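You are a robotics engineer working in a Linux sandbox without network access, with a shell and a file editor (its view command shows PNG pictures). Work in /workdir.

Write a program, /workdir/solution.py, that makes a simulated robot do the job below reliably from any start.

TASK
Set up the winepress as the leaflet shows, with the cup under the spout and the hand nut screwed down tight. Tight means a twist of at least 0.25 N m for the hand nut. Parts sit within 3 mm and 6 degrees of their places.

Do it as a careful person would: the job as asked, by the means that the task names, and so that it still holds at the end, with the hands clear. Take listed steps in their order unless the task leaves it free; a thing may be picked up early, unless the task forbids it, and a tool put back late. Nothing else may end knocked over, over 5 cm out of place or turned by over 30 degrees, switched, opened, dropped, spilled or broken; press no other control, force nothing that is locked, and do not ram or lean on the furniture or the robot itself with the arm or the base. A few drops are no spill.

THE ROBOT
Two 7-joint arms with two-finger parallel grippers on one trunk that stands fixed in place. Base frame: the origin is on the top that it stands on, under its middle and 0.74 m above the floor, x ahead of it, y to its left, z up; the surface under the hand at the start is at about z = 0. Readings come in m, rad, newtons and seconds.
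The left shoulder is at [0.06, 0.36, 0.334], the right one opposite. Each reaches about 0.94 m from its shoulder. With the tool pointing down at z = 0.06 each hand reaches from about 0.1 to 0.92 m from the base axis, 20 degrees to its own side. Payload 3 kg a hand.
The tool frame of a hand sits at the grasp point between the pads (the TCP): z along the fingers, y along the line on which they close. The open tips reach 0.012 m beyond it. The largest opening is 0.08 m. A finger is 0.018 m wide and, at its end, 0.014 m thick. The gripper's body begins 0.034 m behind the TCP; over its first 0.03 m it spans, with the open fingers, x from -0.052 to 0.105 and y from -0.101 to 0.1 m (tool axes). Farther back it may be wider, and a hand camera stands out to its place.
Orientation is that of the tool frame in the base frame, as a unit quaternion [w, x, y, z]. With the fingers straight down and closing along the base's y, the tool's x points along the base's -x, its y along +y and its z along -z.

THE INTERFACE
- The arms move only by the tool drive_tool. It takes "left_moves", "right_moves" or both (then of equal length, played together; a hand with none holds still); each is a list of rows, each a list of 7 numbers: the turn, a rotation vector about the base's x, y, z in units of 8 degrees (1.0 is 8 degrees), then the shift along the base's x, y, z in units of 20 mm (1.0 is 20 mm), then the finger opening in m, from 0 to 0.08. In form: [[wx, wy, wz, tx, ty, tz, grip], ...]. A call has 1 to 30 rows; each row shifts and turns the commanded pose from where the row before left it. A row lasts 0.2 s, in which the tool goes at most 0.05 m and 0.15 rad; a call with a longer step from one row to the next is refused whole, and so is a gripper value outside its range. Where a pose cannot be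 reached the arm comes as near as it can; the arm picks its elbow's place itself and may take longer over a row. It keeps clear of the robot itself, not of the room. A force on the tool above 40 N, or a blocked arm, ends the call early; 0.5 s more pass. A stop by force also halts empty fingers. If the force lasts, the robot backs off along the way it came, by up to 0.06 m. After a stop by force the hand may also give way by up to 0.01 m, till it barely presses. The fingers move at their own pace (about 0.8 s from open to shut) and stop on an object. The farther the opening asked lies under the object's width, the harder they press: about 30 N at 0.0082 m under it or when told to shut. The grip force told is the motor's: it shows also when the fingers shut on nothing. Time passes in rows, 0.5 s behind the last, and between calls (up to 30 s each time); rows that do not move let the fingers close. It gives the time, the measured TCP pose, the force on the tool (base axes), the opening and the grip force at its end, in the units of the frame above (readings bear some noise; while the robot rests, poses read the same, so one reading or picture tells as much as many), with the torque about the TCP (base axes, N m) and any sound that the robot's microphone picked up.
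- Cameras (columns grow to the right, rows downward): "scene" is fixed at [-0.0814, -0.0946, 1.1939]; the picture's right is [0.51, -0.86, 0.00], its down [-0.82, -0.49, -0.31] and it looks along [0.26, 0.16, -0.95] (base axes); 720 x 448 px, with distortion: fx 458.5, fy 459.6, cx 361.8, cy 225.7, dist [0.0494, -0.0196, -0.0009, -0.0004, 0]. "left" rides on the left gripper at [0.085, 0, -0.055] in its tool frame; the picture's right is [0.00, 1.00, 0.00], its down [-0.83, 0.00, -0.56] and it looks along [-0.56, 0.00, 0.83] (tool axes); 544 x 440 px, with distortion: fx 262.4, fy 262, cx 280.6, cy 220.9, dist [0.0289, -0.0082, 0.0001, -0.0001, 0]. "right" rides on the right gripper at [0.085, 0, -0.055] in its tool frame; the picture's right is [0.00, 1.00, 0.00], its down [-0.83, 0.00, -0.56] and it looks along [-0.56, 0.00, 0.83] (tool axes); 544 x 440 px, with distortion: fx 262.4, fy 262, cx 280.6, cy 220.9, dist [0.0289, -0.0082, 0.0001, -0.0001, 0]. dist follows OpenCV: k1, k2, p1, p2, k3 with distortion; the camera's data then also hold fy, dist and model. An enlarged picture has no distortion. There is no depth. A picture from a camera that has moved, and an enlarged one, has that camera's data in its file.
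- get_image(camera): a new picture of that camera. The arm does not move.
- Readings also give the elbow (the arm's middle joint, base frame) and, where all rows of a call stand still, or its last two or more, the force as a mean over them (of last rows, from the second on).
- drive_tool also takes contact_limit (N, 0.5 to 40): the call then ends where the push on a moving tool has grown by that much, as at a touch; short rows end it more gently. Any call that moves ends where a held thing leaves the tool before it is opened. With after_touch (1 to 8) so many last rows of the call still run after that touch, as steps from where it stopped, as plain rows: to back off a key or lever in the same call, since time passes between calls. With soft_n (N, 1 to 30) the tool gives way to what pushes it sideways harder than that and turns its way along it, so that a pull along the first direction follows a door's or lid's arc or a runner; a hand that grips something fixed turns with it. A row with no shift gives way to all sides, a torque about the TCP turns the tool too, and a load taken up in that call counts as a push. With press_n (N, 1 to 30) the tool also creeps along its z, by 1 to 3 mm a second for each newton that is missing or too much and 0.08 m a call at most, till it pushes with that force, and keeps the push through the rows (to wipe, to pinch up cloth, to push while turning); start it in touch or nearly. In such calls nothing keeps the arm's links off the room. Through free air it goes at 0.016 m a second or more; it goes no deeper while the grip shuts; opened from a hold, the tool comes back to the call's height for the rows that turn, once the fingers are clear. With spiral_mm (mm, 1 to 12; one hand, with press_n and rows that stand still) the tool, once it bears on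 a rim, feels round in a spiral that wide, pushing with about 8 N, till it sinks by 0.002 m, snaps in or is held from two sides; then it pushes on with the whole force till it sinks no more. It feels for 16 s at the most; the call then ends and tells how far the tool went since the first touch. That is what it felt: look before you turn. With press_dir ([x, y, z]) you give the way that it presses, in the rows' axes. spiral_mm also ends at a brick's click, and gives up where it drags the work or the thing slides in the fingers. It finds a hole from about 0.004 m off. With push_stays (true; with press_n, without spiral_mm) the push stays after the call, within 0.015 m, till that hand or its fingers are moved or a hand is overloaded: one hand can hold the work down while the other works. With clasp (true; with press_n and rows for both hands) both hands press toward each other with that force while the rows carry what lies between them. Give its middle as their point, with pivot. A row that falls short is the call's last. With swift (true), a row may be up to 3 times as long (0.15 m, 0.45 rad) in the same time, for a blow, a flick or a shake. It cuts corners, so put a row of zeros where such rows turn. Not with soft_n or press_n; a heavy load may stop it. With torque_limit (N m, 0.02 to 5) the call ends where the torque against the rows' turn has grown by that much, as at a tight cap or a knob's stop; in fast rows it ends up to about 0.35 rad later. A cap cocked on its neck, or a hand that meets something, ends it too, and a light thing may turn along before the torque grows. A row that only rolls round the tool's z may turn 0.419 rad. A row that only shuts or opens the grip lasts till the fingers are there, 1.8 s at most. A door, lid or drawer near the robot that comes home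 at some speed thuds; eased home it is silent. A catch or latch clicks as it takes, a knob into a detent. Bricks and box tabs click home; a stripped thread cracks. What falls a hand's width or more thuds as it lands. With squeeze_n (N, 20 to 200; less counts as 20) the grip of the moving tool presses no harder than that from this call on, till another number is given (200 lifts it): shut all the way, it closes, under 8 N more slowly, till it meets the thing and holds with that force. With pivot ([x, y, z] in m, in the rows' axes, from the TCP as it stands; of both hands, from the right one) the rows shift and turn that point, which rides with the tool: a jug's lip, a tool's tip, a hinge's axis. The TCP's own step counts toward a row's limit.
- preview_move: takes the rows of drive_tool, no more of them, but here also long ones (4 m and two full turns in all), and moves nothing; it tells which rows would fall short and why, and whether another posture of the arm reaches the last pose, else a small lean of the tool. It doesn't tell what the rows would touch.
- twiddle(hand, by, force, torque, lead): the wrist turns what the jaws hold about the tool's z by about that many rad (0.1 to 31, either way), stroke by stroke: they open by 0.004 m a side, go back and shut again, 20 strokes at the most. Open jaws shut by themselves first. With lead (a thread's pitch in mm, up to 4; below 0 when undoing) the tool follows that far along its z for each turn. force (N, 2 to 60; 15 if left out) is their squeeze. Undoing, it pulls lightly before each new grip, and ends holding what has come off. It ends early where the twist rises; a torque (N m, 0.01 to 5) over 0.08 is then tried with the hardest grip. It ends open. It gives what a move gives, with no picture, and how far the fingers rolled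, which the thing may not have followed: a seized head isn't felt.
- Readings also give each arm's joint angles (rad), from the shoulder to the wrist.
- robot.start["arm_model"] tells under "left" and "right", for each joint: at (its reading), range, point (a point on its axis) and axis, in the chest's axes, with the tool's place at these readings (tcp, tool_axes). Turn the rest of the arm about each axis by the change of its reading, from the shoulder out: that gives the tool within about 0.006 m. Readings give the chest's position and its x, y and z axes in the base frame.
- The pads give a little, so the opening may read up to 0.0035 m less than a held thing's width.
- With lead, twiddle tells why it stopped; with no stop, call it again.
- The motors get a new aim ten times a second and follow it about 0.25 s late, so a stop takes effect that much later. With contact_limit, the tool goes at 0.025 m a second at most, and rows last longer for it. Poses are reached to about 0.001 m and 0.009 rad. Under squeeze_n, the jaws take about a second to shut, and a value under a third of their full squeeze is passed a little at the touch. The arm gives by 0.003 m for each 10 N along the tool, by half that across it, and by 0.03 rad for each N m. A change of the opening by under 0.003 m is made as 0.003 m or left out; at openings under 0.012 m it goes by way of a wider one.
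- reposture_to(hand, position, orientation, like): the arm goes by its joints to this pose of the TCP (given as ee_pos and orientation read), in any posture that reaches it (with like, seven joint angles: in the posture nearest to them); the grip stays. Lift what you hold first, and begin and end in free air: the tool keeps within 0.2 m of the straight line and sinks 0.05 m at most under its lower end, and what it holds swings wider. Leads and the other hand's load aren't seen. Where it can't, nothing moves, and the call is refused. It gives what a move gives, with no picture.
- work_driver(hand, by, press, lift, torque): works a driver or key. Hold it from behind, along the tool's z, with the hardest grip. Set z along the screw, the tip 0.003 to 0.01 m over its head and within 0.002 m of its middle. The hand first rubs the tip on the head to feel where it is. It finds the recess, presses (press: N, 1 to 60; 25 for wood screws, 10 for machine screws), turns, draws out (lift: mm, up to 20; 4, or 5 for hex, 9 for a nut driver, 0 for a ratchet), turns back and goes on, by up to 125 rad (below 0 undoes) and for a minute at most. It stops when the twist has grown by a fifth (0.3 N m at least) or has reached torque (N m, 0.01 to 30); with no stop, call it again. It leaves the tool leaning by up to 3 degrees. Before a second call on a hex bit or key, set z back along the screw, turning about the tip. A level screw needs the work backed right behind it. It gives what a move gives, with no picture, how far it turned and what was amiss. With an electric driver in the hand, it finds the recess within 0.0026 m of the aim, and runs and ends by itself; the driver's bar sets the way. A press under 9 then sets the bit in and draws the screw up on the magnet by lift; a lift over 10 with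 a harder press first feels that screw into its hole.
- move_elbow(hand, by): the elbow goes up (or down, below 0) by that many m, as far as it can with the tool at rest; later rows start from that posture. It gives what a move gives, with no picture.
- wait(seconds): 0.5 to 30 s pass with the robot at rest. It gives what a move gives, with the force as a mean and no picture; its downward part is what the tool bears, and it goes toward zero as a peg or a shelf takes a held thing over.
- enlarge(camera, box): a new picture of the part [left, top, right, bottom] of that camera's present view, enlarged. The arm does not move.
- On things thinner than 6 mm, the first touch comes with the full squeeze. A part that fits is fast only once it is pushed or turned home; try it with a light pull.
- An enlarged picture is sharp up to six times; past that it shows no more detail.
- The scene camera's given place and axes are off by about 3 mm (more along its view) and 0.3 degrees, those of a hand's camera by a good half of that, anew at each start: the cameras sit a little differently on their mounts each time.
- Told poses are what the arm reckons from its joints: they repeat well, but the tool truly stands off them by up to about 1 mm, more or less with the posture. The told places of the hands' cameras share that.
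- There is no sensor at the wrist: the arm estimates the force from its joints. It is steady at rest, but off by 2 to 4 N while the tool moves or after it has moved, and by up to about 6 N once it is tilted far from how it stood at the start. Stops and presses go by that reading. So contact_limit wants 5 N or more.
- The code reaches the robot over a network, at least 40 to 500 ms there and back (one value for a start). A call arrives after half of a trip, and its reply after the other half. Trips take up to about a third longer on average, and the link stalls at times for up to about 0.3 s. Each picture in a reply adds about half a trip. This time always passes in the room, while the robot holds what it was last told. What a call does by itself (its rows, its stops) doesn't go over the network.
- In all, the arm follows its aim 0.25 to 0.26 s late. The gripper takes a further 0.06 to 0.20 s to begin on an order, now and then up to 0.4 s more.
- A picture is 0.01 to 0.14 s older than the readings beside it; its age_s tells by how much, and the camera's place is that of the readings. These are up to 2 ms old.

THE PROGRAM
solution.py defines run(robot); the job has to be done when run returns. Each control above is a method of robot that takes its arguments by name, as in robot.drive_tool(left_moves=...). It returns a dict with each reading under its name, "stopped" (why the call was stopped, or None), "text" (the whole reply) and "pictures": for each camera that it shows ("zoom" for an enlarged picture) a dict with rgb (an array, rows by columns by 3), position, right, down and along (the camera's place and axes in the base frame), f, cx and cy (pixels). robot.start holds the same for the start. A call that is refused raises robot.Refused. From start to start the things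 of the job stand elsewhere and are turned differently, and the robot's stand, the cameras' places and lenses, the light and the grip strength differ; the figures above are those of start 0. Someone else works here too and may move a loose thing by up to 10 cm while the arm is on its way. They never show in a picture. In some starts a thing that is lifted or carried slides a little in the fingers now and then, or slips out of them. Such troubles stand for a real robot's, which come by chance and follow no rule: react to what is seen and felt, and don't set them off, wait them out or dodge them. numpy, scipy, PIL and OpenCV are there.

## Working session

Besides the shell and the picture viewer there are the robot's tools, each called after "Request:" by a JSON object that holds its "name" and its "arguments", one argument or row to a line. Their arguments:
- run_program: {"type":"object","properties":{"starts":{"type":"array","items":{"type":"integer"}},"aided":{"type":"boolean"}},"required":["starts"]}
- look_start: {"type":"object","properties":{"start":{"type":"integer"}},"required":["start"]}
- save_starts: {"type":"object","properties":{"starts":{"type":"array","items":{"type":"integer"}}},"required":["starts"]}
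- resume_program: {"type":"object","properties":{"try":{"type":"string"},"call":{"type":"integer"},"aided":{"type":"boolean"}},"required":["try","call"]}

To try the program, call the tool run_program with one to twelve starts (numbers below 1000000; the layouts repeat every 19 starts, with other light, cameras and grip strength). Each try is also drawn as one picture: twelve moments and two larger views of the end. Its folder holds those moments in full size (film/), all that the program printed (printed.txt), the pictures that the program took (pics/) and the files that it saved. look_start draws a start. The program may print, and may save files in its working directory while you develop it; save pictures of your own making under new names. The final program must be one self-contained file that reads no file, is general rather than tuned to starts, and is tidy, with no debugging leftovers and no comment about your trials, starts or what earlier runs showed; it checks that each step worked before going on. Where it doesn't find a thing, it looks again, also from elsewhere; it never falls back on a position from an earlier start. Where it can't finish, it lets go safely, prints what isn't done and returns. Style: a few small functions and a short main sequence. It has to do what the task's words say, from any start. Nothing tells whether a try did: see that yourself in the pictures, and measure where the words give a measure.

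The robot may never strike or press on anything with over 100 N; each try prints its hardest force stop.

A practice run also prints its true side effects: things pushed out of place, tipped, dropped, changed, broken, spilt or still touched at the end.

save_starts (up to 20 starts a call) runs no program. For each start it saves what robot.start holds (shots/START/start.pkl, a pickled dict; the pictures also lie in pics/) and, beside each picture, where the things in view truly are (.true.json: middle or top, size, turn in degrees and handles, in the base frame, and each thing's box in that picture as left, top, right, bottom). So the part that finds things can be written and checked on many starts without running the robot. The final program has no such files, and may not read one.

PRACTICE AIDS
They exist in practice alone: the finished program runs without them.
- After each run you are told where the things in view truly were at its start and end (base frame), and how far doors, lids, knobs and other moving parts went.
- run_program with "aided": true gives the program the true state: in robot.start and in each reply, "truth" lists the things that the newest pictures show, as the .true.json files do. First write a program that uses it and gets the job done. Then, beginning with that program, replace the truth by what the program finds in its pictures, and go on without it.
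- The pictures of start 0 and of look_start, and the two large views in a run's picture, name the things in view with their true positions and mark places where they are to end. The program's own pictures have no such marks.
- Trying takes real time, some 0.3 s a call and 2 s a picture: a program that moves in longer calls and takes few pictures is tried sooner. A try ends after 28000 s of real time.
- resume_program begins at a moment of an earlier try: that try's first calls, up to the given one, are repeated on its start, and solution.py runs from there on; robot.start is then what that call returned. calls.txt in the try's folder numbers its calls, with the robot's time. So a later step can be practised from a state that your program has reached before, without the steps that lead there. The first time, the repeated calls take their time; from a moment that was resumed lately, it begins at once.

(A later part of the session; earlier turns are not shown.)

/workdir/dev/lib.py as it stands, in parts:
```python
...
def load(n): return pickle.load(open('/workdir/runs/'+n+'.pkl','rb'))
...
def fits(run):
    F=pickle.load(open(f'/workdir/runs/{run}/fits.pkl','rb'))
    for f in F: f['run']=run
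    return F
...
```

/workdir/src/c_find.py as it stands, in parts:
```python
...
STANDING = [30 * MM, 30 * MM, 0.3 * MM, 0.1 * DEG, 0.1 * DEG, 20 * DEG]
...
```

```bash
cd /workdir && cat dev/lib.py dev/hook.py dev/ed.py mk.sh dev/drop.py dev/t29.py dev/t31.py; ls dev runs | head -120
```

```text
import pickle,sys,glob,time
for f in sorted(glob.glob('/workdir/src/[a-z]_*.py')): exec(compile(open(f).read(),f,'exec'))
np.set_printoptions(precision=4,suppress=True,linewidth=200)
def load(n): return pickle.load(open('/workdir/runs/'+n+'.pkl','rb'))
def pic(d,w=None):
    bl=[]
    if 'tool' in d:
        T=np.eye(4);T[:3,3],T[:3,:3]=d['tool']; bl=fingers(T,w if w is not None else d.get('grip',0.08))
    if d.get('dist') is not None:
        K=np.array([[d['f'],0,d['cx']],[0,d['fy'],d['cy']],[0,0,1]]);K2=K.copy();K2[1,1]=d['f']
        d={**d,'rgb':cv2.undistort(d['rgb'],K,np.array(d['dist'],float),None,K2)}
    return Picture(d,camera_pose(d),bl)
def draw(p,things,scale=1.5,others=(),label=None):
    im=cv2.resize(p.rgb.astype(np.uint8),None,fx=scale,fy=scale,interpolation=cv2.INTER_CUBIC)
    for t in things:
        sl=p.slopes(t)
        l,n=p.edges_of(t,[o for o in list(others)+list(things) if o is not t])
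        if not len(l): continue
        px=p.project(apply(t.pose,l)); m,c=nearest_edges(sl,px,n,1.5)
        for (u,v),a,b in zip((px+0.5)*scale-0.5,m,c):
            cv2.circle(im,(int(u*16),int(v*16)),14,(0,255,0) if abs(a)<1.5 and b>0.25 else (0,200,255),-1,cv2.LINE_AA,4)
    if label: cv2.putText(im,label,(5,18),0,0.55,(255,255,255),2); cv2.putText(im,label,(5,18),0,0.55,(0,0,0),1)
    return im
def sheet(ims,cols,out='/workdir/my/m.png'):
    h=max(i.shape[0] for i in ims);w=max(i.shape[1] for i in ims)
    ims=[np.pad(i,((0,h-i.shape[0]),(0,w-i.shape[1]),(0,0))) for i in ims]
    while len(ims)%cols: ims.append(ims[0]*0)
    cv2.imwrite(out,np.vstack([np.hstack(ims[i:i+cols]) for i in range(0,len(ims),cols)])[...,::-1])
def show(T): return np.r_[T[:3,3]*1000,np.degrees(Rotation.from_matrix(T[:3,:3]).as_euler('xyz'))].round(2)
SH={'half board':HALF_BOARD,'notched block':BLOCK,'pressure plate':PLATE,'thick washer':WASHER,'hand nut':NUT,'enamel cup':CUP,'peg rest':PEG_REST,'leaflet':LEAFLET}
def tpose(t):
    T=flat(t['centre'][0],t['centre'][1],t['foot_top_z'][0],t['yaw']*DEG)
    return T@frame((0,-0.0345,0)) if t['name']=='half board' else T
def tthings(tr):
    tr=tr['things'] if isinstance(tr,dict) else tr
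    return [(t['name'],Thing(SH[t['name']],tpose(t))) for t in tr if t['name'] in SH]
import json
def truth0(s):
    T={}
    for c in ('scene','left','right'):
        for t in json.load(open(f'/workdir/shots/{s}/pics/000_{c}.true.json'))['things']: T[(t['name'],tuple(t['centre']))]=t
    return list(T.values())
NAMES={id(v):k for k,v in list(globals().items()) if isinstance(v,Shape)}
class R_: pass
def bench_of(s):
    L=pickle.load(open('/workdir/dev/layouts.pkl','rb'))
    r=R_(); r.start=pickle.load(open(f'/workdir/shots/{s}/start.pkl','rb'))
    b=Bench(r); l=L[s]; b.wall=l['wall']; b.press=Thing(PRESS,l['press'] if s!=10 else flat(0.395,0.05,0,-np.pi/2))
    for n,p in l['things']:
        if n=='leaflet': b.leaflet=Thing(LEAFLET,p)
        elif n!='peg rest': b.loose.append(Thing(SH[n],p))
    return b
def why(m,way):
    out=[]
    for sw in (0,0.9,-0.9):
        q,miss=m.arm.postures_for(np.array(way[:1]),sw)
        if miss[0]>MM: out.append('noIK'); continue
        tr=[q[0]];worst=0
        for a,b in zip(way,way[1:]):
            n=int(gap(a,b)/0.04)+1
            for k in range(1,n+1):
                g=b.copy();g[:3,3]=(a+k/n*(b-a))[:3,3]
                q,miss=m.arm.solve(q,g[None],3);tr.append(q[0]);worst=max(worst,miss[0])
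        tr=np.array(tr); sl=np.minimum(tr-m.arm.limits[0],m.arm.limits[1]-tr).min(0)
        c,r=m.arm.spheres(tr,m.opening,m.load)
        rooms=[((t.distance(c)-r-be),NAMES[id(t.shape)]) for t,be in m.obstacles]
        d,w=cKDTree(m.other_arm[0][0]).query(c,3); rooms.append(((d-m.other_arm[1][w]).min(-1)-r-0.04,'other')); rooms.append((c[...,2]-r+5*MM,'floor'))
        ro,n=min(rooms,key=lambda x:x[0].min())
        out.append(f'miss{worst*1000:.0f} q{sl.argmin()+1}:{sl.min():.2f} {n}:{ro.min()*1000:.0f}@{ro.min(0).argmin()}')
    return ' | '.join(out)
from PIL import Image
def th(x): return Thing(globals()[x[0]],x[1],x[2])
def fits(run):
    F=pickle.load(open(f'/workdir/runs/{run}/fits.pkl','rb'))
    for f in F: f['run']=run
    return F
def zoom_of(run,n):
    n+=sum('REFUSED' in l and 'slipped' in l and int(l.split()[0])<n for l in open(f'/workdir/runs/{run}/log.txt'))
    calls=[int(l.split()[0]) for l in open(f'/workdir/runs/{run}/calls.txt') if 'enlarge' in l]
    n=sorted(int(f.split('/')[-1].split('_')[0]) for f in glob.glob(f'/workdir/runs/{run}/pics/*_zoom.png'))[calls.index(n)]
    d=json.load(open(f'/workdir/runs/{run}/pics/{n:03d}_zoom.json')); d['rgb']=np.array(Image.open(f'/workdir/runs/{run}/pics/{n:03d}_zoom.png').convert('RGB')); return d
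def fpic(f):
    return Picture(zoom_of(f['run'],f['n']),f['pose'],[th(b) for b in f['blockers']])
def fdraw(f,scale=1.0,thing=None):
    p=fpic(f); t=thing or th(f['result'])
    return draw(p,[t],scale,[th(o) for o in f['others']],f"{f['run'][4:]} {f['n']} {f['who']} {t.score:.2f}")


# ---- dev hook
import pickle, sys, time, traceback
np.set_printoptions(precision=2, suppress=True, linewidth=200)
_NAMES = {id(v): k for k, v in list(globals().items()) if isinstance(v, Shape)}
_TN = {'HALF_BOARD': 'half board', 'BLOCK': 'notched block', 'PLATE': 'pressure plate', 'WASHER': 'thick washer', 'NUT': 'hand nut', 'CUP': 'enamel cup', 'LEAFLET': 'leaflet'}
_S = dict(n=0, t=0, fits=[], log=open('log.txt', 'w'), truth=[], depth=0, bench=None)
def _log(*a):
    print(f"{_S['n']:4d} {_S['t']:6.1f}", ' ' * _S['depth'], *a, file=_S['log'], flush=True)
def _show(T): return np.r_[T[:3, 3] * 1000, np.degrees(Rotation.from_matrix(T[:3, :3]).as_euler('xyz'))].round(1)
def _th(t): return (_NAMES[id(t.shape)], t.pose, t.score)
def _vs(t):
    n = _TN.get(_NAMES[id(t.shape)]); c = [x for x in _S['truth'] if x['name'] == n]
    if not c: return ''
    m = apply(t.pose, np.array([0, 0.0345, 0.015])) if t.shape is HALF_BOARD else t.middle
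    x = min(c, key=lambda x: np.linalg.norm(m - x['centre']))
    return f"truth-est {((x['centre'] - m) * 1000).round(1)} yaw {x['yaw']} tilt {x['tilt']}"
_call = Hand.call
def _call2(self, control, **a):
    try: r = _call(self, control, **a)
    except Trouble as e:
        if 'slipped' in str(e):
            _S['n'] += 1; _S['t'] = self.readings['t']; _log('SLIP', control, _show(self.pose), e)
        else: _log('REFUSED', control, e)
        raise
    _S['n'] += 1; _S['t'] = self.readings['t']
    if 'truth' in self.readings and control == 'enlarge':
        t = self.readings['truth']; _S['truth'] = t['things'] if isinstance(t, dict) else t
    if control == 'enlarge':
        self.readings['pictures']['zoom']['n'] = _S['n']
    elif control != 'wait':
        rows = a.get(self.name + '_moves')
        what = f"{(np.sum(rows, 0)[3:6] * 20).round(1)} g{rows[0][6] * 1000:.0f}" if rows else ''
        extra = [l[:200] for l in self.readings['text'].split('\n') if not l.startswith(('stops so far', 'left_', 'right_', 'chest', 't:', 'left joints', 'right joints', 'stopped in row')) and l]
        _log('.', self.name[0], control, what, _show(self.pose), 'w%.1f' % (self.reading('grip_width') * 1000), 'F', self.reading('contact_force'), 'q', self.posture, ('STOP ' + r[:90]) if r else '', *extra)
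    return r
Hand.call = _call2
_fit = fit
def fit(picture, thing, slack, others=(), reach=2 * MM):
    r = _fit(picture, thing, slack, others, reach)
    who = sys._getframe(1).f_code.co_name
    k = 1
    while who in ('refit', 'locate', '<genexpr>', 'clearest', '<listcomp>', '<lambda>'):
        k += 1; who = sys._getframe(k).f_code.co_name
    if who not in ('guesses', 'find_leaflet', 'find_press'):
        _S['fits'].append(dict(who=who, n=picture.data.get('n'), pose=picture.pose, blockers=[_th(t) for t in picture.blockers], thing=_th(thing), others=[_th(t) for t in others], slack=slack, reach=reach, result=_th(r), truth=_S['truth']))
        _log('fit', who, _NAMES[id(r.shape)], '%.2f' % r.score, _show(r.pose), 'moved', ((r.middle - thing.middle) * 1000).round(1), _vs(r) if who != 'look_at_load' else '')
    return r
def _wrap(name, after=None):
    f = globals()[name]
    def g(*a, **k):
        if not after: _log('>', name, *[x.name for x in a if hasattr(x, 'name')], *[f'{x.hand.name} {x.comfort:.2f}' for x in a if isinstance(x, Choice) and x])
        _S['depth'] += 1
        try: r = f(*a, **k)
        except Trouble as e:
            _log('!', name, e); raise
        finally: _S['depth'] -= 1
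        if after: after(r, *a)
        return r
    globals()[name] = g
for _n in ('pick', 'place', 'fetch', 'set_down', 'shift_part', 'recover', 'do_step', 'tighten', 'scan', 'check_cup', 'is_filled'): _wrap(_n)
_wrap('look_at_load', lambda r, b, h: _log('load', _show(h.load.pose), _vs(h.held)))
_wrap('calibrate', lambda r, b: _log('press', _show(b.press.pose), *[_show(h.mount) for h in b.hands]))
_wrap('get_bearings', lambda r, b: _log('wall', _show(b.wall), 'press', _show(b.press.pose), '%.2f' % b.press.score, 'leaflet', _show(b.leaflet.pose), '%.2f' % b.leaflet.score))
_run = run
def run(robot):
    try: _run(robot)
    except Exception: _log(traceback.format_exc()); raise
    finally: pickle.dump(_S['fits'], open('fits.pkl', 'wb'))
def edit(p,*pairs):
    s=open(p).read()
    for a,b in pairs:
        if isinstance(a,tuple):
            i=s.index(a[0]); j=s.index(a[1],i) if a[1] else len(s); s=s[:i]+b+s[j:]
        else:
            assert a in s,(p,a); s=s.replace(a,b)
    open(p,'w').write(s)
#!/bin/sh
cd /workdir; cat src/[a-z]_*.py > solution.py
[ "$1" = final ] || cat dev/hook.py >> solution.py
python -m pyflakes solution.py 2>/dev/null | head; python -c "import ast;ast.parse(open('/workdir/solution.py').read())"; wc -l solution.py

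# ---- dev: drop each part once on its way
_D = dict(done=set(), rng=None)
_deliver = deliver
def deliver(bench, hand, step, seats):
    key = step.name, len(seats)
    if _D['rng'] is None: _D['rng'] = np.random.default_rng(int(abs(hand.pose[0, 3]) * 1e6))
    if key in _D['done']: return _deliver(bench, hand, step, seats)
    _D['done'].add(key)
    way = best(way_to_seat(bench, hand, hold_of(hand), step, seat) for seat in seats)
    if not way: return _deliver(bench, hand, step, seats)
    route = bench.mover(hand, hand.reading("grip_width"), hand.load).route(hand.posture, way.posture, bench.floor)
    if route is None: return _deliver(bench, hand, step, seats)
    Q = np.concatenate([np.linspace(a, b, 40) for a, b in zip([hand.posture, *route], route)])
    P = hand.arm.forward(Q)[0][:, :3, 3]; L = np.r_[0, np.cumsum(np.linalg.norm(np.diff(P, axis=0), axis=1))]
    ok = np.linalg.norm((P - bench.press.pose[:3, 3])[:, :2], axis=1) > 0.15
    n = np.argmin(ok) if not ok.all() else len(ok)
    i = np.searchsorted(L, _D['rng'].uniform(0.3, 1) * min(0.25, L[max(n - 1, 0)]))
    if i > 1: travel(bench, hand, Q[i])
    _log('DROP', step.name, _show(hand.held.pose))
    hand.grip(hand.reading('grip_width') + 0.004); hand.grip(0)
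    _log('NOT DROPPED')
exec(open('/workdir/dev/lib.py').read())
for s in (5,0,12):
    b=bench_of(s)
    for kind in (BLOCKS,NUTS,CUPS):
      for i,st in enumerate(kind.stances):
        if not st.tips: continue
        goal=kind.stances[i-1]
        poses=free_poses(b,kind.shape,goal.pose)
        out=[]
        for g in st.tips:
            r=[]
            for h in b.hands:
                hold=Grasp(g.pose,g.width,g.width+0.012)
                w=[x.comfort for x in ways_to_take(b,h,hold,poses) if x]
                r.append(len(w))
            out.append(tuple(r))
        print(s,kind.name,i,len(poses),out,flush=True)
exec(open('dev/lib.py').read())
TN={'HALF_BOARD':'half board','BLOCK':'notched block','PLATE':'pressure plate','WASHER':'thick washer','NUT':'hand nut','CUP':'enamel cup'}
rows=[]
for run in sorted(d.split('/')[-1] for d in glob.glob('runs/01[789]_start*')):
    G={}
    for f in fits(run):
        if f['who']=='scan' and f['result'][2]>G.get(f['n'],{'result':(0,0,0)})['result'][2]: G[f['n']]=f
    for n,f in G.items():
        t=th(f['result'])
        if t.score<0.55: continue
        c=[x for x in f['truth'] if x['name']==TN[f['result'][0]]]
        d=min([np.linalg.norm(t.middle-x['centre']) for x in c]+[9])
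        p=fpic(f); m=(p.mask([t])>p.mask(p.blockers)); lk=p.likeness(KINDS[t.shape].colour)[m].mean()
        rows.append((run,n,f['result'][0],t.score,d,lk,f))
for k in TN:
    T=[r for r in rows if r[2]==k and r[4]<0.015]; Fa=[r for r in rows if r[2]==k and r[4]>=0.015]
    print(k,'true',len(T),np.percentile([r[5] for r in T],[0,5,25,50]).round(2),'false',[(r[0][9:],r[1],round(float(r[3]),2),round(float(r[4]),2),round(float(r[5]),2)) for r in Fa][:14])
Fa=sorted([r for r in rows if r[4]>=0.015 and r[4]<9 or r[4]==9 and r[2]!='CUP'],key=lambda r:-r[3])[:12]
sheet([fdraw(r[6],0.6) for r in Fa],4)
dev:
base.py
drop.py
e1.py
e2.py
e3.py
e4.py
e5.py
e6.py
e7.py
e8.py
ed.py
hook.py
kin.py
l.sh
layouts.pkl
lib.py
ll.sh
meas.py
mock.py
mont.py
opt.py
stats.py
t1.py
t10.py
t11.py
t12.py
t13.py
t14.py
t15.py
t16.py
t17.py
t18.py
t19.py
t2.py
t20.py
t21.py
t22.py
t23.py
t24.py
t25.py
t26.py
t27.py
t28.py
t29.py
t3.py
t30.py
t31.py
t4.py
t5.py
t6.py
t7.py
t8.py
t9.py
t_ledge.py
t_wall.py
v.py
x.py
x1.py

runs:
002_start14
003_start0
004_start0
005_start0
006_start0
007_start0
008_start0
009_start0
010_start0
010_start1
010_start2
010_start3
010_start4
010_start5
010_start6
010_start7
010_start8
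010_start9
011_start0
012_start0
013_start0
013_start1
013_start2
013_start5
014_start1
015_start0
015_start1
015_start2
015_start3
015_start4
015_start5
015_start6
015_start7
016_start1
016_start10
016_start11
016_start12
016_start13
016_start2
016_start3
016_start6
016_start8
016_start9
017_start10
017_start12
017_start13
017_start3
017_start8
017_start9
018_start19
018_start20
018_start21
018_start23
018_start24
018_start25
018_start26
018_start30
018_start33
018_start34
```

```bash
cd /workdir && ls runs | grep 019; for r in runs/019_start*; do echo == $r; cat $r/printed.txt | cut -c1-160 | head -40; done
```

```text
019_start38
019_start40
019_start42
019_start47
019_start52
019_start55
== runs/019_start38
cup under the spout: the cup slipped out of the left hand
cup under the spout: the left hand stopped 14 mm short
cup under the spout: the left hand stopped 14 mm short
cup under the spout: the left hand stopped 16 mm short
cup under the spout: the left hand stopped 16 mm short
cup under the spout: the left hand stopped 21 mm short
cup under the spout: the left hand stopped 20 mm short
cup under the spout: the right hand stopped 14 mm short
cup under the spout: the right hand stopped 9 mm short
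cup under the spout: the right hand stopped 12 mm short
cup under the spout: the right hand stopped 10 mm short
cup under the spout: the right hand stopped 11 mm short
Not done: cup under the spout, half boards, lower blocks, upper blocks, pressure plate, washer, hand nut, tightening (cup under the spout: too many tries)
== runs/019_start40
cup under the spout: the cup slipped out of the left hand
half boards: the half board slipped out of the left hand
Not done: half boards, lower blocks, upper blocks, pressure plate, washer, hand nut, tightening (no half board was found)
== runs/019_start42
cup under the spout: the cup slipped out of the left hand
half boards: the half board slipped out of the left hand
half boards: the half board slipped out of the right hand
lower blocks: the block slipped out of the right hand
lower blocks: the block slipped out of the left hand
upper blocks: the block slipped out of the left hand
upper blocks: no free route for the right arm
upper blocks: no free route for the right arm
upper blocks: no free route for the right arm
upper blocks: no free route for the right arm
upper blocks: no free route for the right arm
upper blocks: no free route for the right arm
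upper blocks: no free route for the right arm
upper blocks: no free route for the right arm
upper blocks: no free route for the right arm
upper blocks: no free route for the right arm
upper blocks: no free route for the right arm
upper blocks: no free route for the right arm
upper blocks: no free route for the right arm
upper blocks: no free route for the right arm
upper blocks: no free route for the right arm
upper blocks: no free route for the right arm
upper blocks: no free route for the right arm
upper blocks: no free route for the right arm
Not done: upper blocks, pressure plate, washer, hand nut, tightening (upper blocks: too many tries)
== runs/019_start47
cup under the spout: the cup slipped out of the left hand
cup under the spout: the left hand stopped 22 mm short
cup under the spout: the fingers did not close on the cup
cup under the spout: out of reach
cup under the spout: out of reach
cup under the spout: out of reach
cup under the spout: out of reach
cup under the spout: out of reach
cup under the spout: out of reach
cup under the spout: out of reach
cup under the spout: out of reach
cup under the spout: out of reach
cup under the spout: out of reach
cup under the spout: out of reach
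cup under the spout: out of reach
Not done: cup under the spout, half boards, lower blocks, upper blocks, pressure plate, washer, hand nut, tightening (cup under the spout: too many tries)
== runs/019_start52
cup under the spout: the cup is no longer where it was
cup under the spout: the cup slipped out of the right hand
half boards: the half board slipped out of the left hand
half boards: the half board slipped out of the left hand
lower blocks: the block slipped out of the right hand
lower blocks: the block slipped out of the left hand
upper blocks: the block slipped out of the left hand
upper blocks: the block slipped out of the right hand
pressure plate: the pressure plate slipped out of the right hand
washer: the washer is no longer where it was
washer: the left hand stopped 4 mm short
washer: the washer slipped out of the right hand
hand nut: the hand nut slipped out of the right hand
== runs/019_start55
cup under the spout: the cup slipped out of the left hand
half boards: the half board is no longer where it was
half boards: the half board slipped out of the left hand
half boards: the half board slipped out of the right hand
lower blocks: the block slipped out of the left hand
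lower blocks: the block slipped out of the left hand
upper blocks: the block slipped out of the left hand
upper blocks: the block slipped out of the right hand
pressure plate: the pressure plate slipped out of the right hand
washer: the washer slipped out of the left hand
hand nut: the hand nut slipped out of the right hand
hand nut: the hand nut is no longer where it was
hand nut: reposture_to was refused: it found no way there; nothing moved
hand nut: reposture_to was refused: it found no way there; nothing moved
hand nut: reposture_to was refused: it found no way there; nothing moved
hand nut: reposture_to was refused: it found no way there; nothing moved
hand nut: the hand nut is no longer where it was
hand nut: reposture_to was refused: it found no way there; nothing moved
hand nut: reposture_to was refused: it found no way there; nothing moved
hand nut: the hand nut does not show on its seat
Not done: hand nut, tightening (no hand nut was found)
```

```bash
cd /workdir && grep -n "fit scan HALF\|fit pick HALF\|DROP\|! " runs/019_start40/log.txt | cut -c1-220 | head -70; echo; grep -n "fit scan BLOCK\|fit pick BLOCK\|DROP\|! " runs/019_start42/log.txt | cut -c1-220 | tail -60
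```

```text
48:  46   70.5   fit scan HALF_BOARD 0.89 [374.2 559.9  -0.1   0.    0.  150.9] moved [ 0.7  0.5 -0.1] truth-est [-2.4  1.2  0.1] yaw 151.0 tilt 0
49:  47   70.5   fit scan HALF_BOARD 0.77 [156.8 194.8  -0.1  -0.    0.  175.5] moved [-0.8 -0.4 -0.1] truth-est [-3.   0.6  0.1] yaw 175.0 tilt 0
50:  47   70.5   fit scan HALF_BOARD 0.93 [155.2 194.   -4.4  -0.    0.  175.4] moved [-1.6 -0.8 -4.3] truth-est [-1.4  1.4  4.4] yaw 175.0 tilt 0
51:  47   70.5   fit scan HALF_BOARD 0.92 [154.7 194.   -5.1  -0.7  -0.5 175.3] moved [-2.  -1.1 -5.5] truth-est [-1.   1.6  5.5] yaw 175.0 tilt 0
97:  70  120.3   DROP cup under the spout [ 534.   -93.5   72.    -0.1    0.  -115.5]
163: 115  197.1     fit pick HALF_BOARD 0.69 [373.6 560.5  -0.3   0.    0.  151. ] moved [-0.5  0.6 -0.2] truth-est [-1.9  0.7  0.3] yaw 151.0 tilt 0
164: 115  197.1     fit pick HALF_BOARD 0.97 [373.9 560.3  -2.   -0.    0.  150.8] moved [ 0.1 -0.2 -1.7] truth-est [-2.   0.8  2. ] yaw 151.0 tilt 0
165: 115  197.1     fit pick HALF_BOARD 0.95 [374.  560.5  -1.6  -0.8  -0.1 150.7] moved [ 0.1 -0.1 -1.8] truth-est [-2.   0.8  2.1] yaw 151.0 tilt 0
175: 121  209.6   DROP half boards [473.7 421.8 132.9  -2.9  -1.6 131.5]
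182: 128  215.5    fit scan HALF_BOARD 0.45 [470.4 411.3  -0.    0.    0.  127.8] moved [-1.   0.4 -0. ] truth-est [-0.2  0.8 10. ] yaw 128.0 tilt 21
183: 128  215.5    fit scan HALF_BOARD 0.48 [470.3 411.9  -5.1   0.   -0.  127.8] moved [-0.1  0.6 -5. ] truth-est [-0.   0.2 15. ] yaw 128.0 tilt 21
184: 128  215.5    fit scan HALF_BOARD 0.50 [469.4 410.8   6.4   3.3  -4.2 128. ] moved [ 0.5 -1.1  8.3] truth-est [-0.7  1.8  1.7] yaw 128.0 tilt 21
187: 132  220.0    fit scan HALF_BOARD 0.37 [473.8 412.4   0.   -0.    0.  129.1] moved [ 0.3 -1.2  0. ] truth-est [-4.1  0.4 10. ] yaw 128.0 tilt 21
188: 132  220.0    fit scan HALF_BOARD 0.52 [472.5 410.8  13.6  -0.   -0.  126.5] moved [-2.3 -0.4 13.6] truth-est [-1.7  0.7 -3.6] yaw 128.0 tilt 21
189: 132  220.0    fit scan HALF_BOARD 0.67 [473.6 413.3  14.6  -8.8  -4.6 127.9] moved [ 0.6  0.  -4.5] truth-est [-2.3  0.7  0.9] yaw 128.0 tilt 21
197: 142  238.0    fit scan HALF_BOARD 0.34 [471.9 411.1  -0.   -0.    0.  127.2] moved [-0.3 -0.8 -0. ] truth-est [-1.4  0.8 10. ] yaw 128.0 tilt 21
198: 142  238.0    fit scan HALF_BOARD 0.36 [476.6 415.8  -6.6  -0.    0.  127. ] moved [ 4.7  4.9 -6.6] truth-est [-6.  -4.1 16.6] yaw 128.0 tilt 21
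199: 142  238.0    fit scan HALF_BOARD 0.58 [477.6 416.9  10.7 -16.2  -3.6 127.9] moved [4.  3.6 0.5] truth-est [-5.4 -2.8  9.5] yaw 128.0 tilt 21
214: 161  271.7    fit scan HALF_BOARD 0.38 [470.1 413.4  -0.    0.   -0.  131.1] moved [-0.2  1.1 -0. ] truth-est [-1.1  0.3 10. ] yaw 128.0 tilt 21
215: 161  271.7    fit scan HALF_BOARD 0.39 [469.8 413.6  -1.7  -0.   -0.  131.1] moved [-0.3  0.2 -1.7] truth-est [-0.8  0.1 11.7] yaw 128.0 tilt 21
216: 161  271.7    fit scan HALF_BOARD 0.38 [469.4 413.7  -1.5   0.6  -1.  131. ] moved [-0.4  0.3 -1.1] truth-est [-0.7  0.  11.1] yaw 128.0 tilt 21
217: 162  271.7    fit scan HALF_BOARD 0.53 [472.8 413.6  -0.    0.    0.  128.2] moved [ 1.2 -0.1 -0. ] truth-est [-2.6 -1.3 10. ] yaw 128.0 tilt 21
218: 162  271.7    fit scan HALF_BOARD 0.52 [473.1 413.3   1.8   0.    0.  128.2] moved [ 0.3 -0.3  1.8] truth-est [-2.9 -1.   8.2] yaw 128.0 tilt 21
219: 162  271.7    fit scan HALF_BOARD 0.53 [472.9 413.    1.6   1.7   1.1 128.2] moved [ 0.3 -0.1  2.6] truth-est [-3.  -1.2  7.4] yaw 128.0 tilt 21
222: 166  279.4    fit scan HALF_BOARD 0.31 [475.9 411.4   0.   -0.    0.  125.6] moved [-0.2  1.1  0. ] truth-est [-4.8 -0.3 10. ] yaw 128.0 tilt 21
223: 166  279.4    fit scan HALF_BOARD 0.32 [475.9 411.4   0.1  -0.    0.  125.6] moved [-0.   0.   0.1] truth-est [-4.8 -0.3  9.9] yaw 128.0 tilt 21
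224: 166  279.4    fit scan HALF_BOARD 0.39 [474.8 414.    7.1  -8.7  -2.7 126. ] moved [-2.2  0.9  1.7] truth-est [-2.6 -1.3  8.3] yaw 128.0 tilt 21
227: 170  288.1    fit scan HALF_BOARD 0.36 [463.1 409.3   0.   -0.   -0.  129.9] moved [ 0.5 -0.8  0. ] truth-est [ 6.3  3.9 10. ] yaw 128.0 tilt 21
228: 170  288.1    fit scan HALF_BOARD 0.35 [464.8 409.4   3.4   0.   -0.  129.9] moved [1.7 0.1 3.4] truth-est [4.7 3.8 6.6] yaw 128.0 tilt 21
229: 170  288.1    fit scan HALF_BOARD 0.92 [470.7 411.9  19.7 -20.2  -5.1 127.8] moved [4.4 1.6 6.9] truth-est [1.9 2.3 3.2] yaw 128.0 tilt 21
232: 174  292.5    fit scan HALF_BOARD 0.50 [467.3 412.6   0.   -0.   -0.  127.7] moved [-0.1  0.3  0. ] truth-est [ 3.  -0.5 10. ] yaw 128.0 tilt 21
233: 174  292.5    fit scan HALF_BOARD 0.44 [466.7 413.3   0.8  -0.   -0.  127.7] moved [-0.6  0.7  0.8] truth-est [ 3.6 -1.2  9.2] yaw 128.0 tilt 21
234: 174  292.5    fit scan HALF_BOARD 0.48 [463.6 420.5  -6.4  -5.3  -4.9 128. ] moved [-4.   6.1 -9.7] truth-est [ 7.  -6.7 19.7] yaw 128.0 tilt 21
245: 187  316.4    fit scan HALF_BOARD 0.32 [471.  417.3  -0.   -0.   -0.  125.5] moved [-1.3  0.9 -0. ] truth-est [ 0.1 -6.2 10. ] yaw 128.0 tilt 21
246: 187  316.4    fit scan HALF_BOARD 0.34 [473.6 422.9  -4.1  -0.   -0.  124.8] moved [ 2.4  6.  -4.1] truth-est [ -2.3 -12.2  14.1] yaw 128.0 tilt 21
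247: 187  316.4    fit scan HALF_BOARD 0.43 [474.6 414.8  10.8 -11.7  -2.6 122.8] moved [ 1.  -2.6  3.5] truth-est [-0.9 -3.6  6.5] yaw 128.0 tilt 21
252: 193  327.1    fit scan HALF_BOARD 0.26 [469.2 419.7  -0.   -0.    0.  127.6] moved [-0.   0.9 -0. ] truth-est [ 1.1 -7.7 10. ] yaw 128.0 tilt 21
253: 193  327.1    fit scan HALF_BOARD 0.28 [469.4 421.2  -1.2  -0.    0.  127.7] moved [ 0.2  1.5 -1.2] truth-est [ 0.9 -9.2 11.2] yaw 128.0 tilt 21
254: 193  327.1    fit scan HALF_BOARD 0.38 [476.7 421.2   7.3 -12.4   0.5 123.2] moved [ 3.9  2.4 -0.4] truth-est [ -2.8 -10.1  10.5] yaw 128.0 tilt 21
255: 194  327.1    fit scan HALF_BOARD 0.26 [469.3 419.5  -0.   -0.    0.  127.5] moved [ 0.   0.7 -0. ] truth-est [ 1.1 -7.5 10. ] yaw 128.0 tilt 21
256: 194  327.1    fit scan HALF_BOARD 0.27 [470.  424.   -3.7   0.    0.  130. ] moved [ 1.6  3.4 -3.7] truth-est [ -0.5 -10.9  13.7] yaw 128.0 tilt 21
257: 194  327.1    fit scan HALF_BOARD 0.38 [476.6 421.4   6.8 -12.2   0.4 123.2] moved [ 3.8  2.7 -0.7] truth-est [ -2.7 -10.3  10.8] yaw 128.0 tilt 21
266: 206  348.9    fit scan HALF_BOARD 0.36 [474.4 412.2   0.   -0.    0.  130.3] moved [-0.4  0.3  0. ] truth-est [-5.1  1.1 10. ] yaw 128.0 tilt 21
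267: 206  348.9    fit scan HALF_BOARD 0.44 [471.9 411.1   9.8  -0.   -0.  129.1] moved [-3.  -0.6  9.8] truth-est [-2.1  1.7  0.2] yaw 128.0 tilt 21
268: 206  348.9    fit scan HALF_BOARD 0.94 [475.4 413.5  19.9 -20.7  -4.4 127.9] moved [-2.3  0.4  6.7] truth-est [-2.9  0.7  3.3] yaw 128.0 tilt 21
271: 210  357.0    fit scan HALF_BOARD 0.31 [472.1 407.4   0.   -0.    0.  129.8] moved [-0.8  1.8  0. ] truth-est [-2.7  5.7 10. ] yaw 128.0 tilt 21
272: 210  357.0    fit scan HALF_BOARD 0.32 [472.2 408.2   1.4  -0.    0.  129.8] moved [0.  0.8 1.4] truth-est [-2.7  4.9  8.6] yaw 128.0 tilt 21
273: 210  357.0    fit scan HALF_BOARD 0.37 [473.1 410.    2.7  -5.8  -2.3 128.9] moved [-0.2  1.8 -0.9] truth-est [-2.5  3.9 10.9] yaw 128.0 tilt 21
296: 226  383.2     fit pick HALF_BOARD 0.95 [153.6 196.1  -0.3  -0.    0.  175.4] moved [ 0.4 -0.5 -0.2] truth-est [ 0.2 -0.7  0.3] yaw 175.0 tilt 0
340: 256  427.5    fit scan HALF_BOARD 0.34 [477.5 412.9   0.   -0.    0.  127.4] moved [-0.3 -0.5  0. ] truth-est [-7.1 -0.9 10. ] yaw 128.0 tilt 21
341: 256  427.5    fit scan HALF_BOARD 0.45 [471.1 408.9   9.7  -0.   -0.  127.3] moved [-6.4 -3.9  9.7] truth-est [-0.7  3.   0.3] yaw 128.0 tilt 21
342: 256  427.5    fit scan HALF_BOARD 0.95 [475.5 413.1  19.3 -19.6  -4.4 127.9] moved [ 2.3  1.9 -2.8] truth-est [-3.   1.   3.1] yaw 128.0 tilt 21
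345: 260  432.5    fit scan HALF_BOARD 0.38 [477.  413.    0.   -0.   -0.  126.5] moved [ 1.1 -0.5 -0. ] truth-est [-6.3 -1.5 10. ] yaw 128.0 tilt 21
346: 260  432.5    fit scan HALF_BOARD 0.52 [472.5 410.7  14.1  -0.   -0.  126.6] moved [-4.5 -2.4 14. ] truth-est [-1.8  0.9 -4. ] yaw 128.0 tilt 21
347: 260  432.5    fit scan HALF_BOARD 0.66 [473.6 413.1  15.4  -8.8  -4.4 128. ] moved [ 0.5 -0.  -4.2] truth-est [-2.4  0.9  0.1] yaw 128.0 tilt 21
355: 270  447.5    fit scan HALF_BOARD 0.30 [472.  411.   -0.   -0.    0.  127.6] moved [-0.4 -0.9 -0. ] truth-est [-1.6  1.1 10. ] yaw 128.0 tilt 21
356: 270  447.5    fit scan HALF_BOARD 0.33 [475.5 414.4  -4.6  -0.   -0.  127.2] moved [ 3.4  3.6 -4.6] truth-est [-5.  -2.6 14.6] yaw 128.0 tilt 21
357: 270  447.5    fit scan HALF_BOARD 0.55 [479.  418.2   8.1 -15.3  -3.5 127.8] moved [ 5.1  5.2 -1.6] truth-est [-6.8 -4.2 11.6] yaw 128.0 tilt 21
363: 277  460.6    fit scan HALF_BOARD 0.28 [470.1 416.2   0.   -0.    0.  125.1] moved [-0.   1.4 -0. ] truth-est [ 1.1 -5.4 10. ] yaw 128.0 tilt 21
364: 277  460.6    fit scan HALF_BOARD 0.30 [468.7 419.7  -3.2  -0.    0.  125.2] moved [-1.3  3.4 -3.2] truth-est [ 2.4 -8.8 13.2] yaw 128.0 tilt 21
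365: 277  460.6    fit scan HALF_BOARD 0.95 [471.  417.2  18.9 -20.   -5.5 128. ] moved [-0.4 -2.5  6.2] truth-est [ 1.5 -2.9  3.8] yaw 128.0 tilt 21
375: 290  481.6    fit scan HALF_BOARD 0.53 [472.8 413.5  -0.    0.    0.  128.2] moved [ 2.6 -0.4 -0. ] truth-est [-2.7 -1.2 10. ] yaw 128.0 tilt 21
376: 290  481.6    fit scan HALF_BOARD 0.51 [473.2 413.2   2.7   0.    0.  128.2] moved [ 0.4 -0.3  2.7] truth-est [-3.1 -0.9  7.3] yaw 128.0 tilt 21
377: 290  481.6    fit scan HALF_BOARD 0.53 [473.  412.9   1.2   1.6   1.1 128.2] moved [ 0.3 -0.2  2.1] truth-est [-3.  -1.   7.9] yaw 128.0 tilt 21
380: 294  487.2    fit scan HALF_BOARD 0.34 [478.1 408.5  -0.   -0.    0.  125.6] moved [ 1.  -0.7 -0. ] truth-est [-7.1  2.6 10. ] yaw 128.0 tilt 21
381: 294  487.2    fit scan HALF_BOARD 0.35 [478.9 406.9  -0.5  -0.    0.  125.3] moved [ 0.7 -1.4 -0.5] truth-est [-7.8  4.  10.5] yaw 128.0 tilt 21
382: 294  487.2    fit scan HALF_BOARD 0.90 [475.7 412.2  17.3 -20.6  -4.1 127.9] moved [-3.9  0.6  4.2] truth-est [-3.2  2.   5.9] yaw 128.0 tilt 21
386: 299  495.8    fit scan HALF_BOARD 0.30 [471.8 417.3  -0.   -0.   -0.  126.9] moved [-0.1  0.5  0. ] truth-est [-1.3 -5.5 10. ] yaw 128.0 tilt 21
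387: 299  495.8    fit scan HALF_BOARD 0.33 [470.2 419.1  -0.3  -0.   -0.  131.6] moved [ 0.2 -0.3 -0.3] truth-est [-1.4 -5.2 10.3] yaw 128.0 tilt 21
388: 299  495.8    fit scan HALF_BOARD 0.95 [472.9 416.5  18.8 -19.7  -5.1 128.4] moved [-0.7 -3.5  6.3] truth-est [-0.6 -2.   3.7] yaw 128.0 tilt 21

1024: 654 1370.6    fit scan BLOCK 0.84 [420.8 -74.   10.   90.   -0.   26. ] moved [-0.1  0.5 -0. ] truth-est [ 1.5 -0.3  0. ] yaw 26.0 tilt 90
1025: 654 1370.6    fit scan BLOCK 0.83 [420.8 -74.1   9.   90.   -0.   26. ] moved [ 0.  -0.1 -1. ] truth-est [ 1.5 -0.2  1. ] yaw 26.0 tilt 90
1026: 654 1370.6    fit scan BLOCK 0.88 [420.9 -74.1   8.9  89.7  -0.6  26. ] moved [ 0.1 -0.1 -1. ] truth-est [ 1.4 -0.2  1. ] yaw 26.0 tilt 90
1034: 660 1395.3      fit pick BLOCK 0.96 [ 430.7  -96.8   10.    90.     0.  -154. ] moved [ 0.3  0.6 -0. ] truth-est [ 3.  -0.9  0. ] yaw 26.0 tilt 90
1060: 678 1437.0      fit pick BLOCK 0.92 [ 446.9 -211.4   49.8  -86.6  -89.9   26.8] moved [ 0.4 -0.1 -0.2] truth-est [3.6 0.1 0.2] yaw -150.0 tilt 90
1085: 696 1472.5     fit pick BLOCK 0.97 [ 439.7 -199.8    0.1   -0.    -0.    30. ] moved [-0.3  0.2  0.1] truth-est [ 2.3 -0.2 -0.1] yaw -150.0 tilt 0
1121: 716 1512.5      ! pick no free route for the right arm
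1122: 716 1512.5     ! shift_part no free route for the right arm
1123: 716 1512.5    ! fetch no free route for the right arm
1128: 716 1512.5      ! pick no free route for the right arm
1129: 716 1512.5     ! shift_part no free route for the right arm
1130: 716 1512.5    ! fetch no free route for the right arm
1135: 716 1512.5      ! pick no free route for the right arm
1136: 716 1512.5     ! shift_part no free route for the right arm
1137: 716 1512.5    ! fetch no free route for the right arm
1142: 716 1512.5      ! pick no free route for the right arm
1143: 716 1512.5     ! shift_part no free route for the right arm
1144: 716 1512.5    ! fetch no free route for the right arm
1149: 716 1512.5      ! pick no free route for the right arm
1150: 716 1512.5     ! shift_part no free route for the right arm
1151: 716 1512.5    ! fetch no free route for the right arm
1156: 716 1512.5      ! pick no free route for the right arm
1157: 716 1512.5     ! shift_part no free route for the right arm
1158: 716 1512.5    ! fetch no free route for the right arm
1163: 716 1512.5      ! pick no free route for the right arm
1164: 716 1512.5     ! shift_part no free route for the right arm
1165: 716 1512.5    ! fetch no free route for the right arm
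1170: 716 1512.5      ! pick no free route for the right arm
1171: 716 1512.5     ! shift_part no free route for the right arm
1172: 716 1512.5    ! fetch no free route for the right arm
1177: 716 1512.5      ! pick no free route for the right arm
1178: 716 1512.5     ! shift_part no free route for the right arm
1179: 716 1512.5    ! fetch no free route for the right arm
1184: 716 1512.5      ! pick no free route for the right arm
1185: 716 1512.5     ! shift_part no free route for the right arm
1186: 716 1512.5    ! fetch no free route for the right arm
1191: 716 1512.5      ! pick no free route for the right arm
1192: 716 1512.5     ! shift_part no free route for the right arm
1193: 716 1512.5    ! fetch no free route for the right arm
1198: 716 1512.5      ! pick no free route for the right arm
1199: 716 1512.5     ! shift_part no free route for the right arm
1200: 716 1512.5    ! fetch no free route for the right arm
1205: 716 1512.5      ! pick no free route for the right arm
1206: 716 1512.5     ! shift_part no free route for the right arm
1207: 716 1512.5    ! fetch no free route for the right arm
1212: 716 1512.5      ! pick no free route for the right arm
1213: 716 1512.5     ! shift_part no free route for the right arm
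1214: 716 1512.5    ! fetch no free route for the right arm
1219: 716 1512.5      ! pick no free route for the right arm
1220: 716 1512.5     ! shift_part no free route for the right arm
1221: 716 1512.5    ! fetch no free route for the right arm
1226: 716 1512.5      ! pick no free route for the right arm
1227: 716 1512.5     ! shift_part no free route for the right arm
1228: 716 1512.5    ! fetch no free route for the right arm
1233: 716 1512.5      ! pick no free route for the right arm
1234: 716 1512.5     ! shift_part no free route for the right arm
1235: 716 1512.5    ! fetch no free route for the right arm
1240: 716 1512.5      ! pick no free route for the right arm
1241: 716 1512.5     ! shift_part no free route for the right arm
1242: 716 1512.5    ! fetch no free route for the right arm
```

```bash
cd /workdir && cat > dev/t32.py <<'EOF'
exec(open('dev/lib.py').read())
TN={'HALF_BOARD':'half board','BLOCK':'notched block','PLATE':'pressure plate','WASHER':'thick washer','NUT':'hand nut','CUP':'enamel cup'}
# cases: first fit of each locate call in scan / pick
cases=[]
for run in sorted(d.split('/')[-1] for d in glob.glob('runs/01[789]_start*')):
    for f in fits(run):
        if f['who'] in('scan','pick') and f['slack']==STANDING and f['n']:
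            cases.append(f)
print(len(cases))
pickle.dump(cases,open('dev/cases.pkl','wb'))
import collections
print(collections.Counter((f['who'],f['result'][0],f['result'][2]>=0.85) for f in cases))
EOF
export OMP_NUM_THREADS=1 OPENBLAS_NUM_THREADS=1; python dev/t32.py; python - <<'EOF'
import pickle
c=pickle.load(open('/workdir/dev/cases.pkl','rb'))
print(c[5]['truth'][:3])
EOF
```

```text
1041
Counter({('scan', 'BLOCK', np.False_): 288, ('scan', 'CUP', np.False_): 95, ('pick', 'BLOCK', np.True_): 91, ('scan', 'BLOCK', np.True_): 90, ('scan', 'HALF_BOARD', np.False_): 69, ('pick', 'HALF_BOARD', np.True_): 44, ('scan', 'NUT', np.False_): 43, ('scan', 'HALF_BOARD', np.True_): 38, ('scan', 'CUP', np.True_): 33, ('scan', 'PLATE', np.True_): 30, ('pick', 'HALF_BOARD', np.False_): 30, ('pick', 'CUP', np.True_): 29, ('scan', 'NUT', np.True_): 26, ('scan', 'WASHER', np.True_): 24, ('pick', 'NUT', np.True_): 22, ('pick', 'WASHER', np.False_): 21, ('pick', 'BLOCK', np.False_): 21, ('pick', 'PLATE', np.True_): 19, ('scan', 'WASHER', np.False_): 7, ('pick', 'CUP', np.False_): 6, ('pick', 'NUT', np.False_): 5, ('pick', 'PLATE', np.False_): 4, ('scan', 'PLATE', np.False_): 3, ('pick', 'WASHER', np.True_): 3})
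[{'name': 'half board', 'centre': [0.226, 0.026, 0.015], 'size': [0.133, 0.064, 0.03], 'yaw': -87.0, 'tilt': 0, 'foot_top_z': [0.0, 0.03]}, {'name': 'notched block', 'centre': [0.252, -0.11, 0.013], 'size': [0.1, 0.02, 0.026], 'yaw': -107.0, 'tilt': 0, 'foot_top_z': [0.0, 0.026]}, {'name': 'notched block', 'centre': [0.238, -0.289, 0.013], 'size': [0.1, 0.02, 0.026], 'yaw': -91.0, 'tilt': 0, 'foot_top_z': [0.0, 0.026]}]
```

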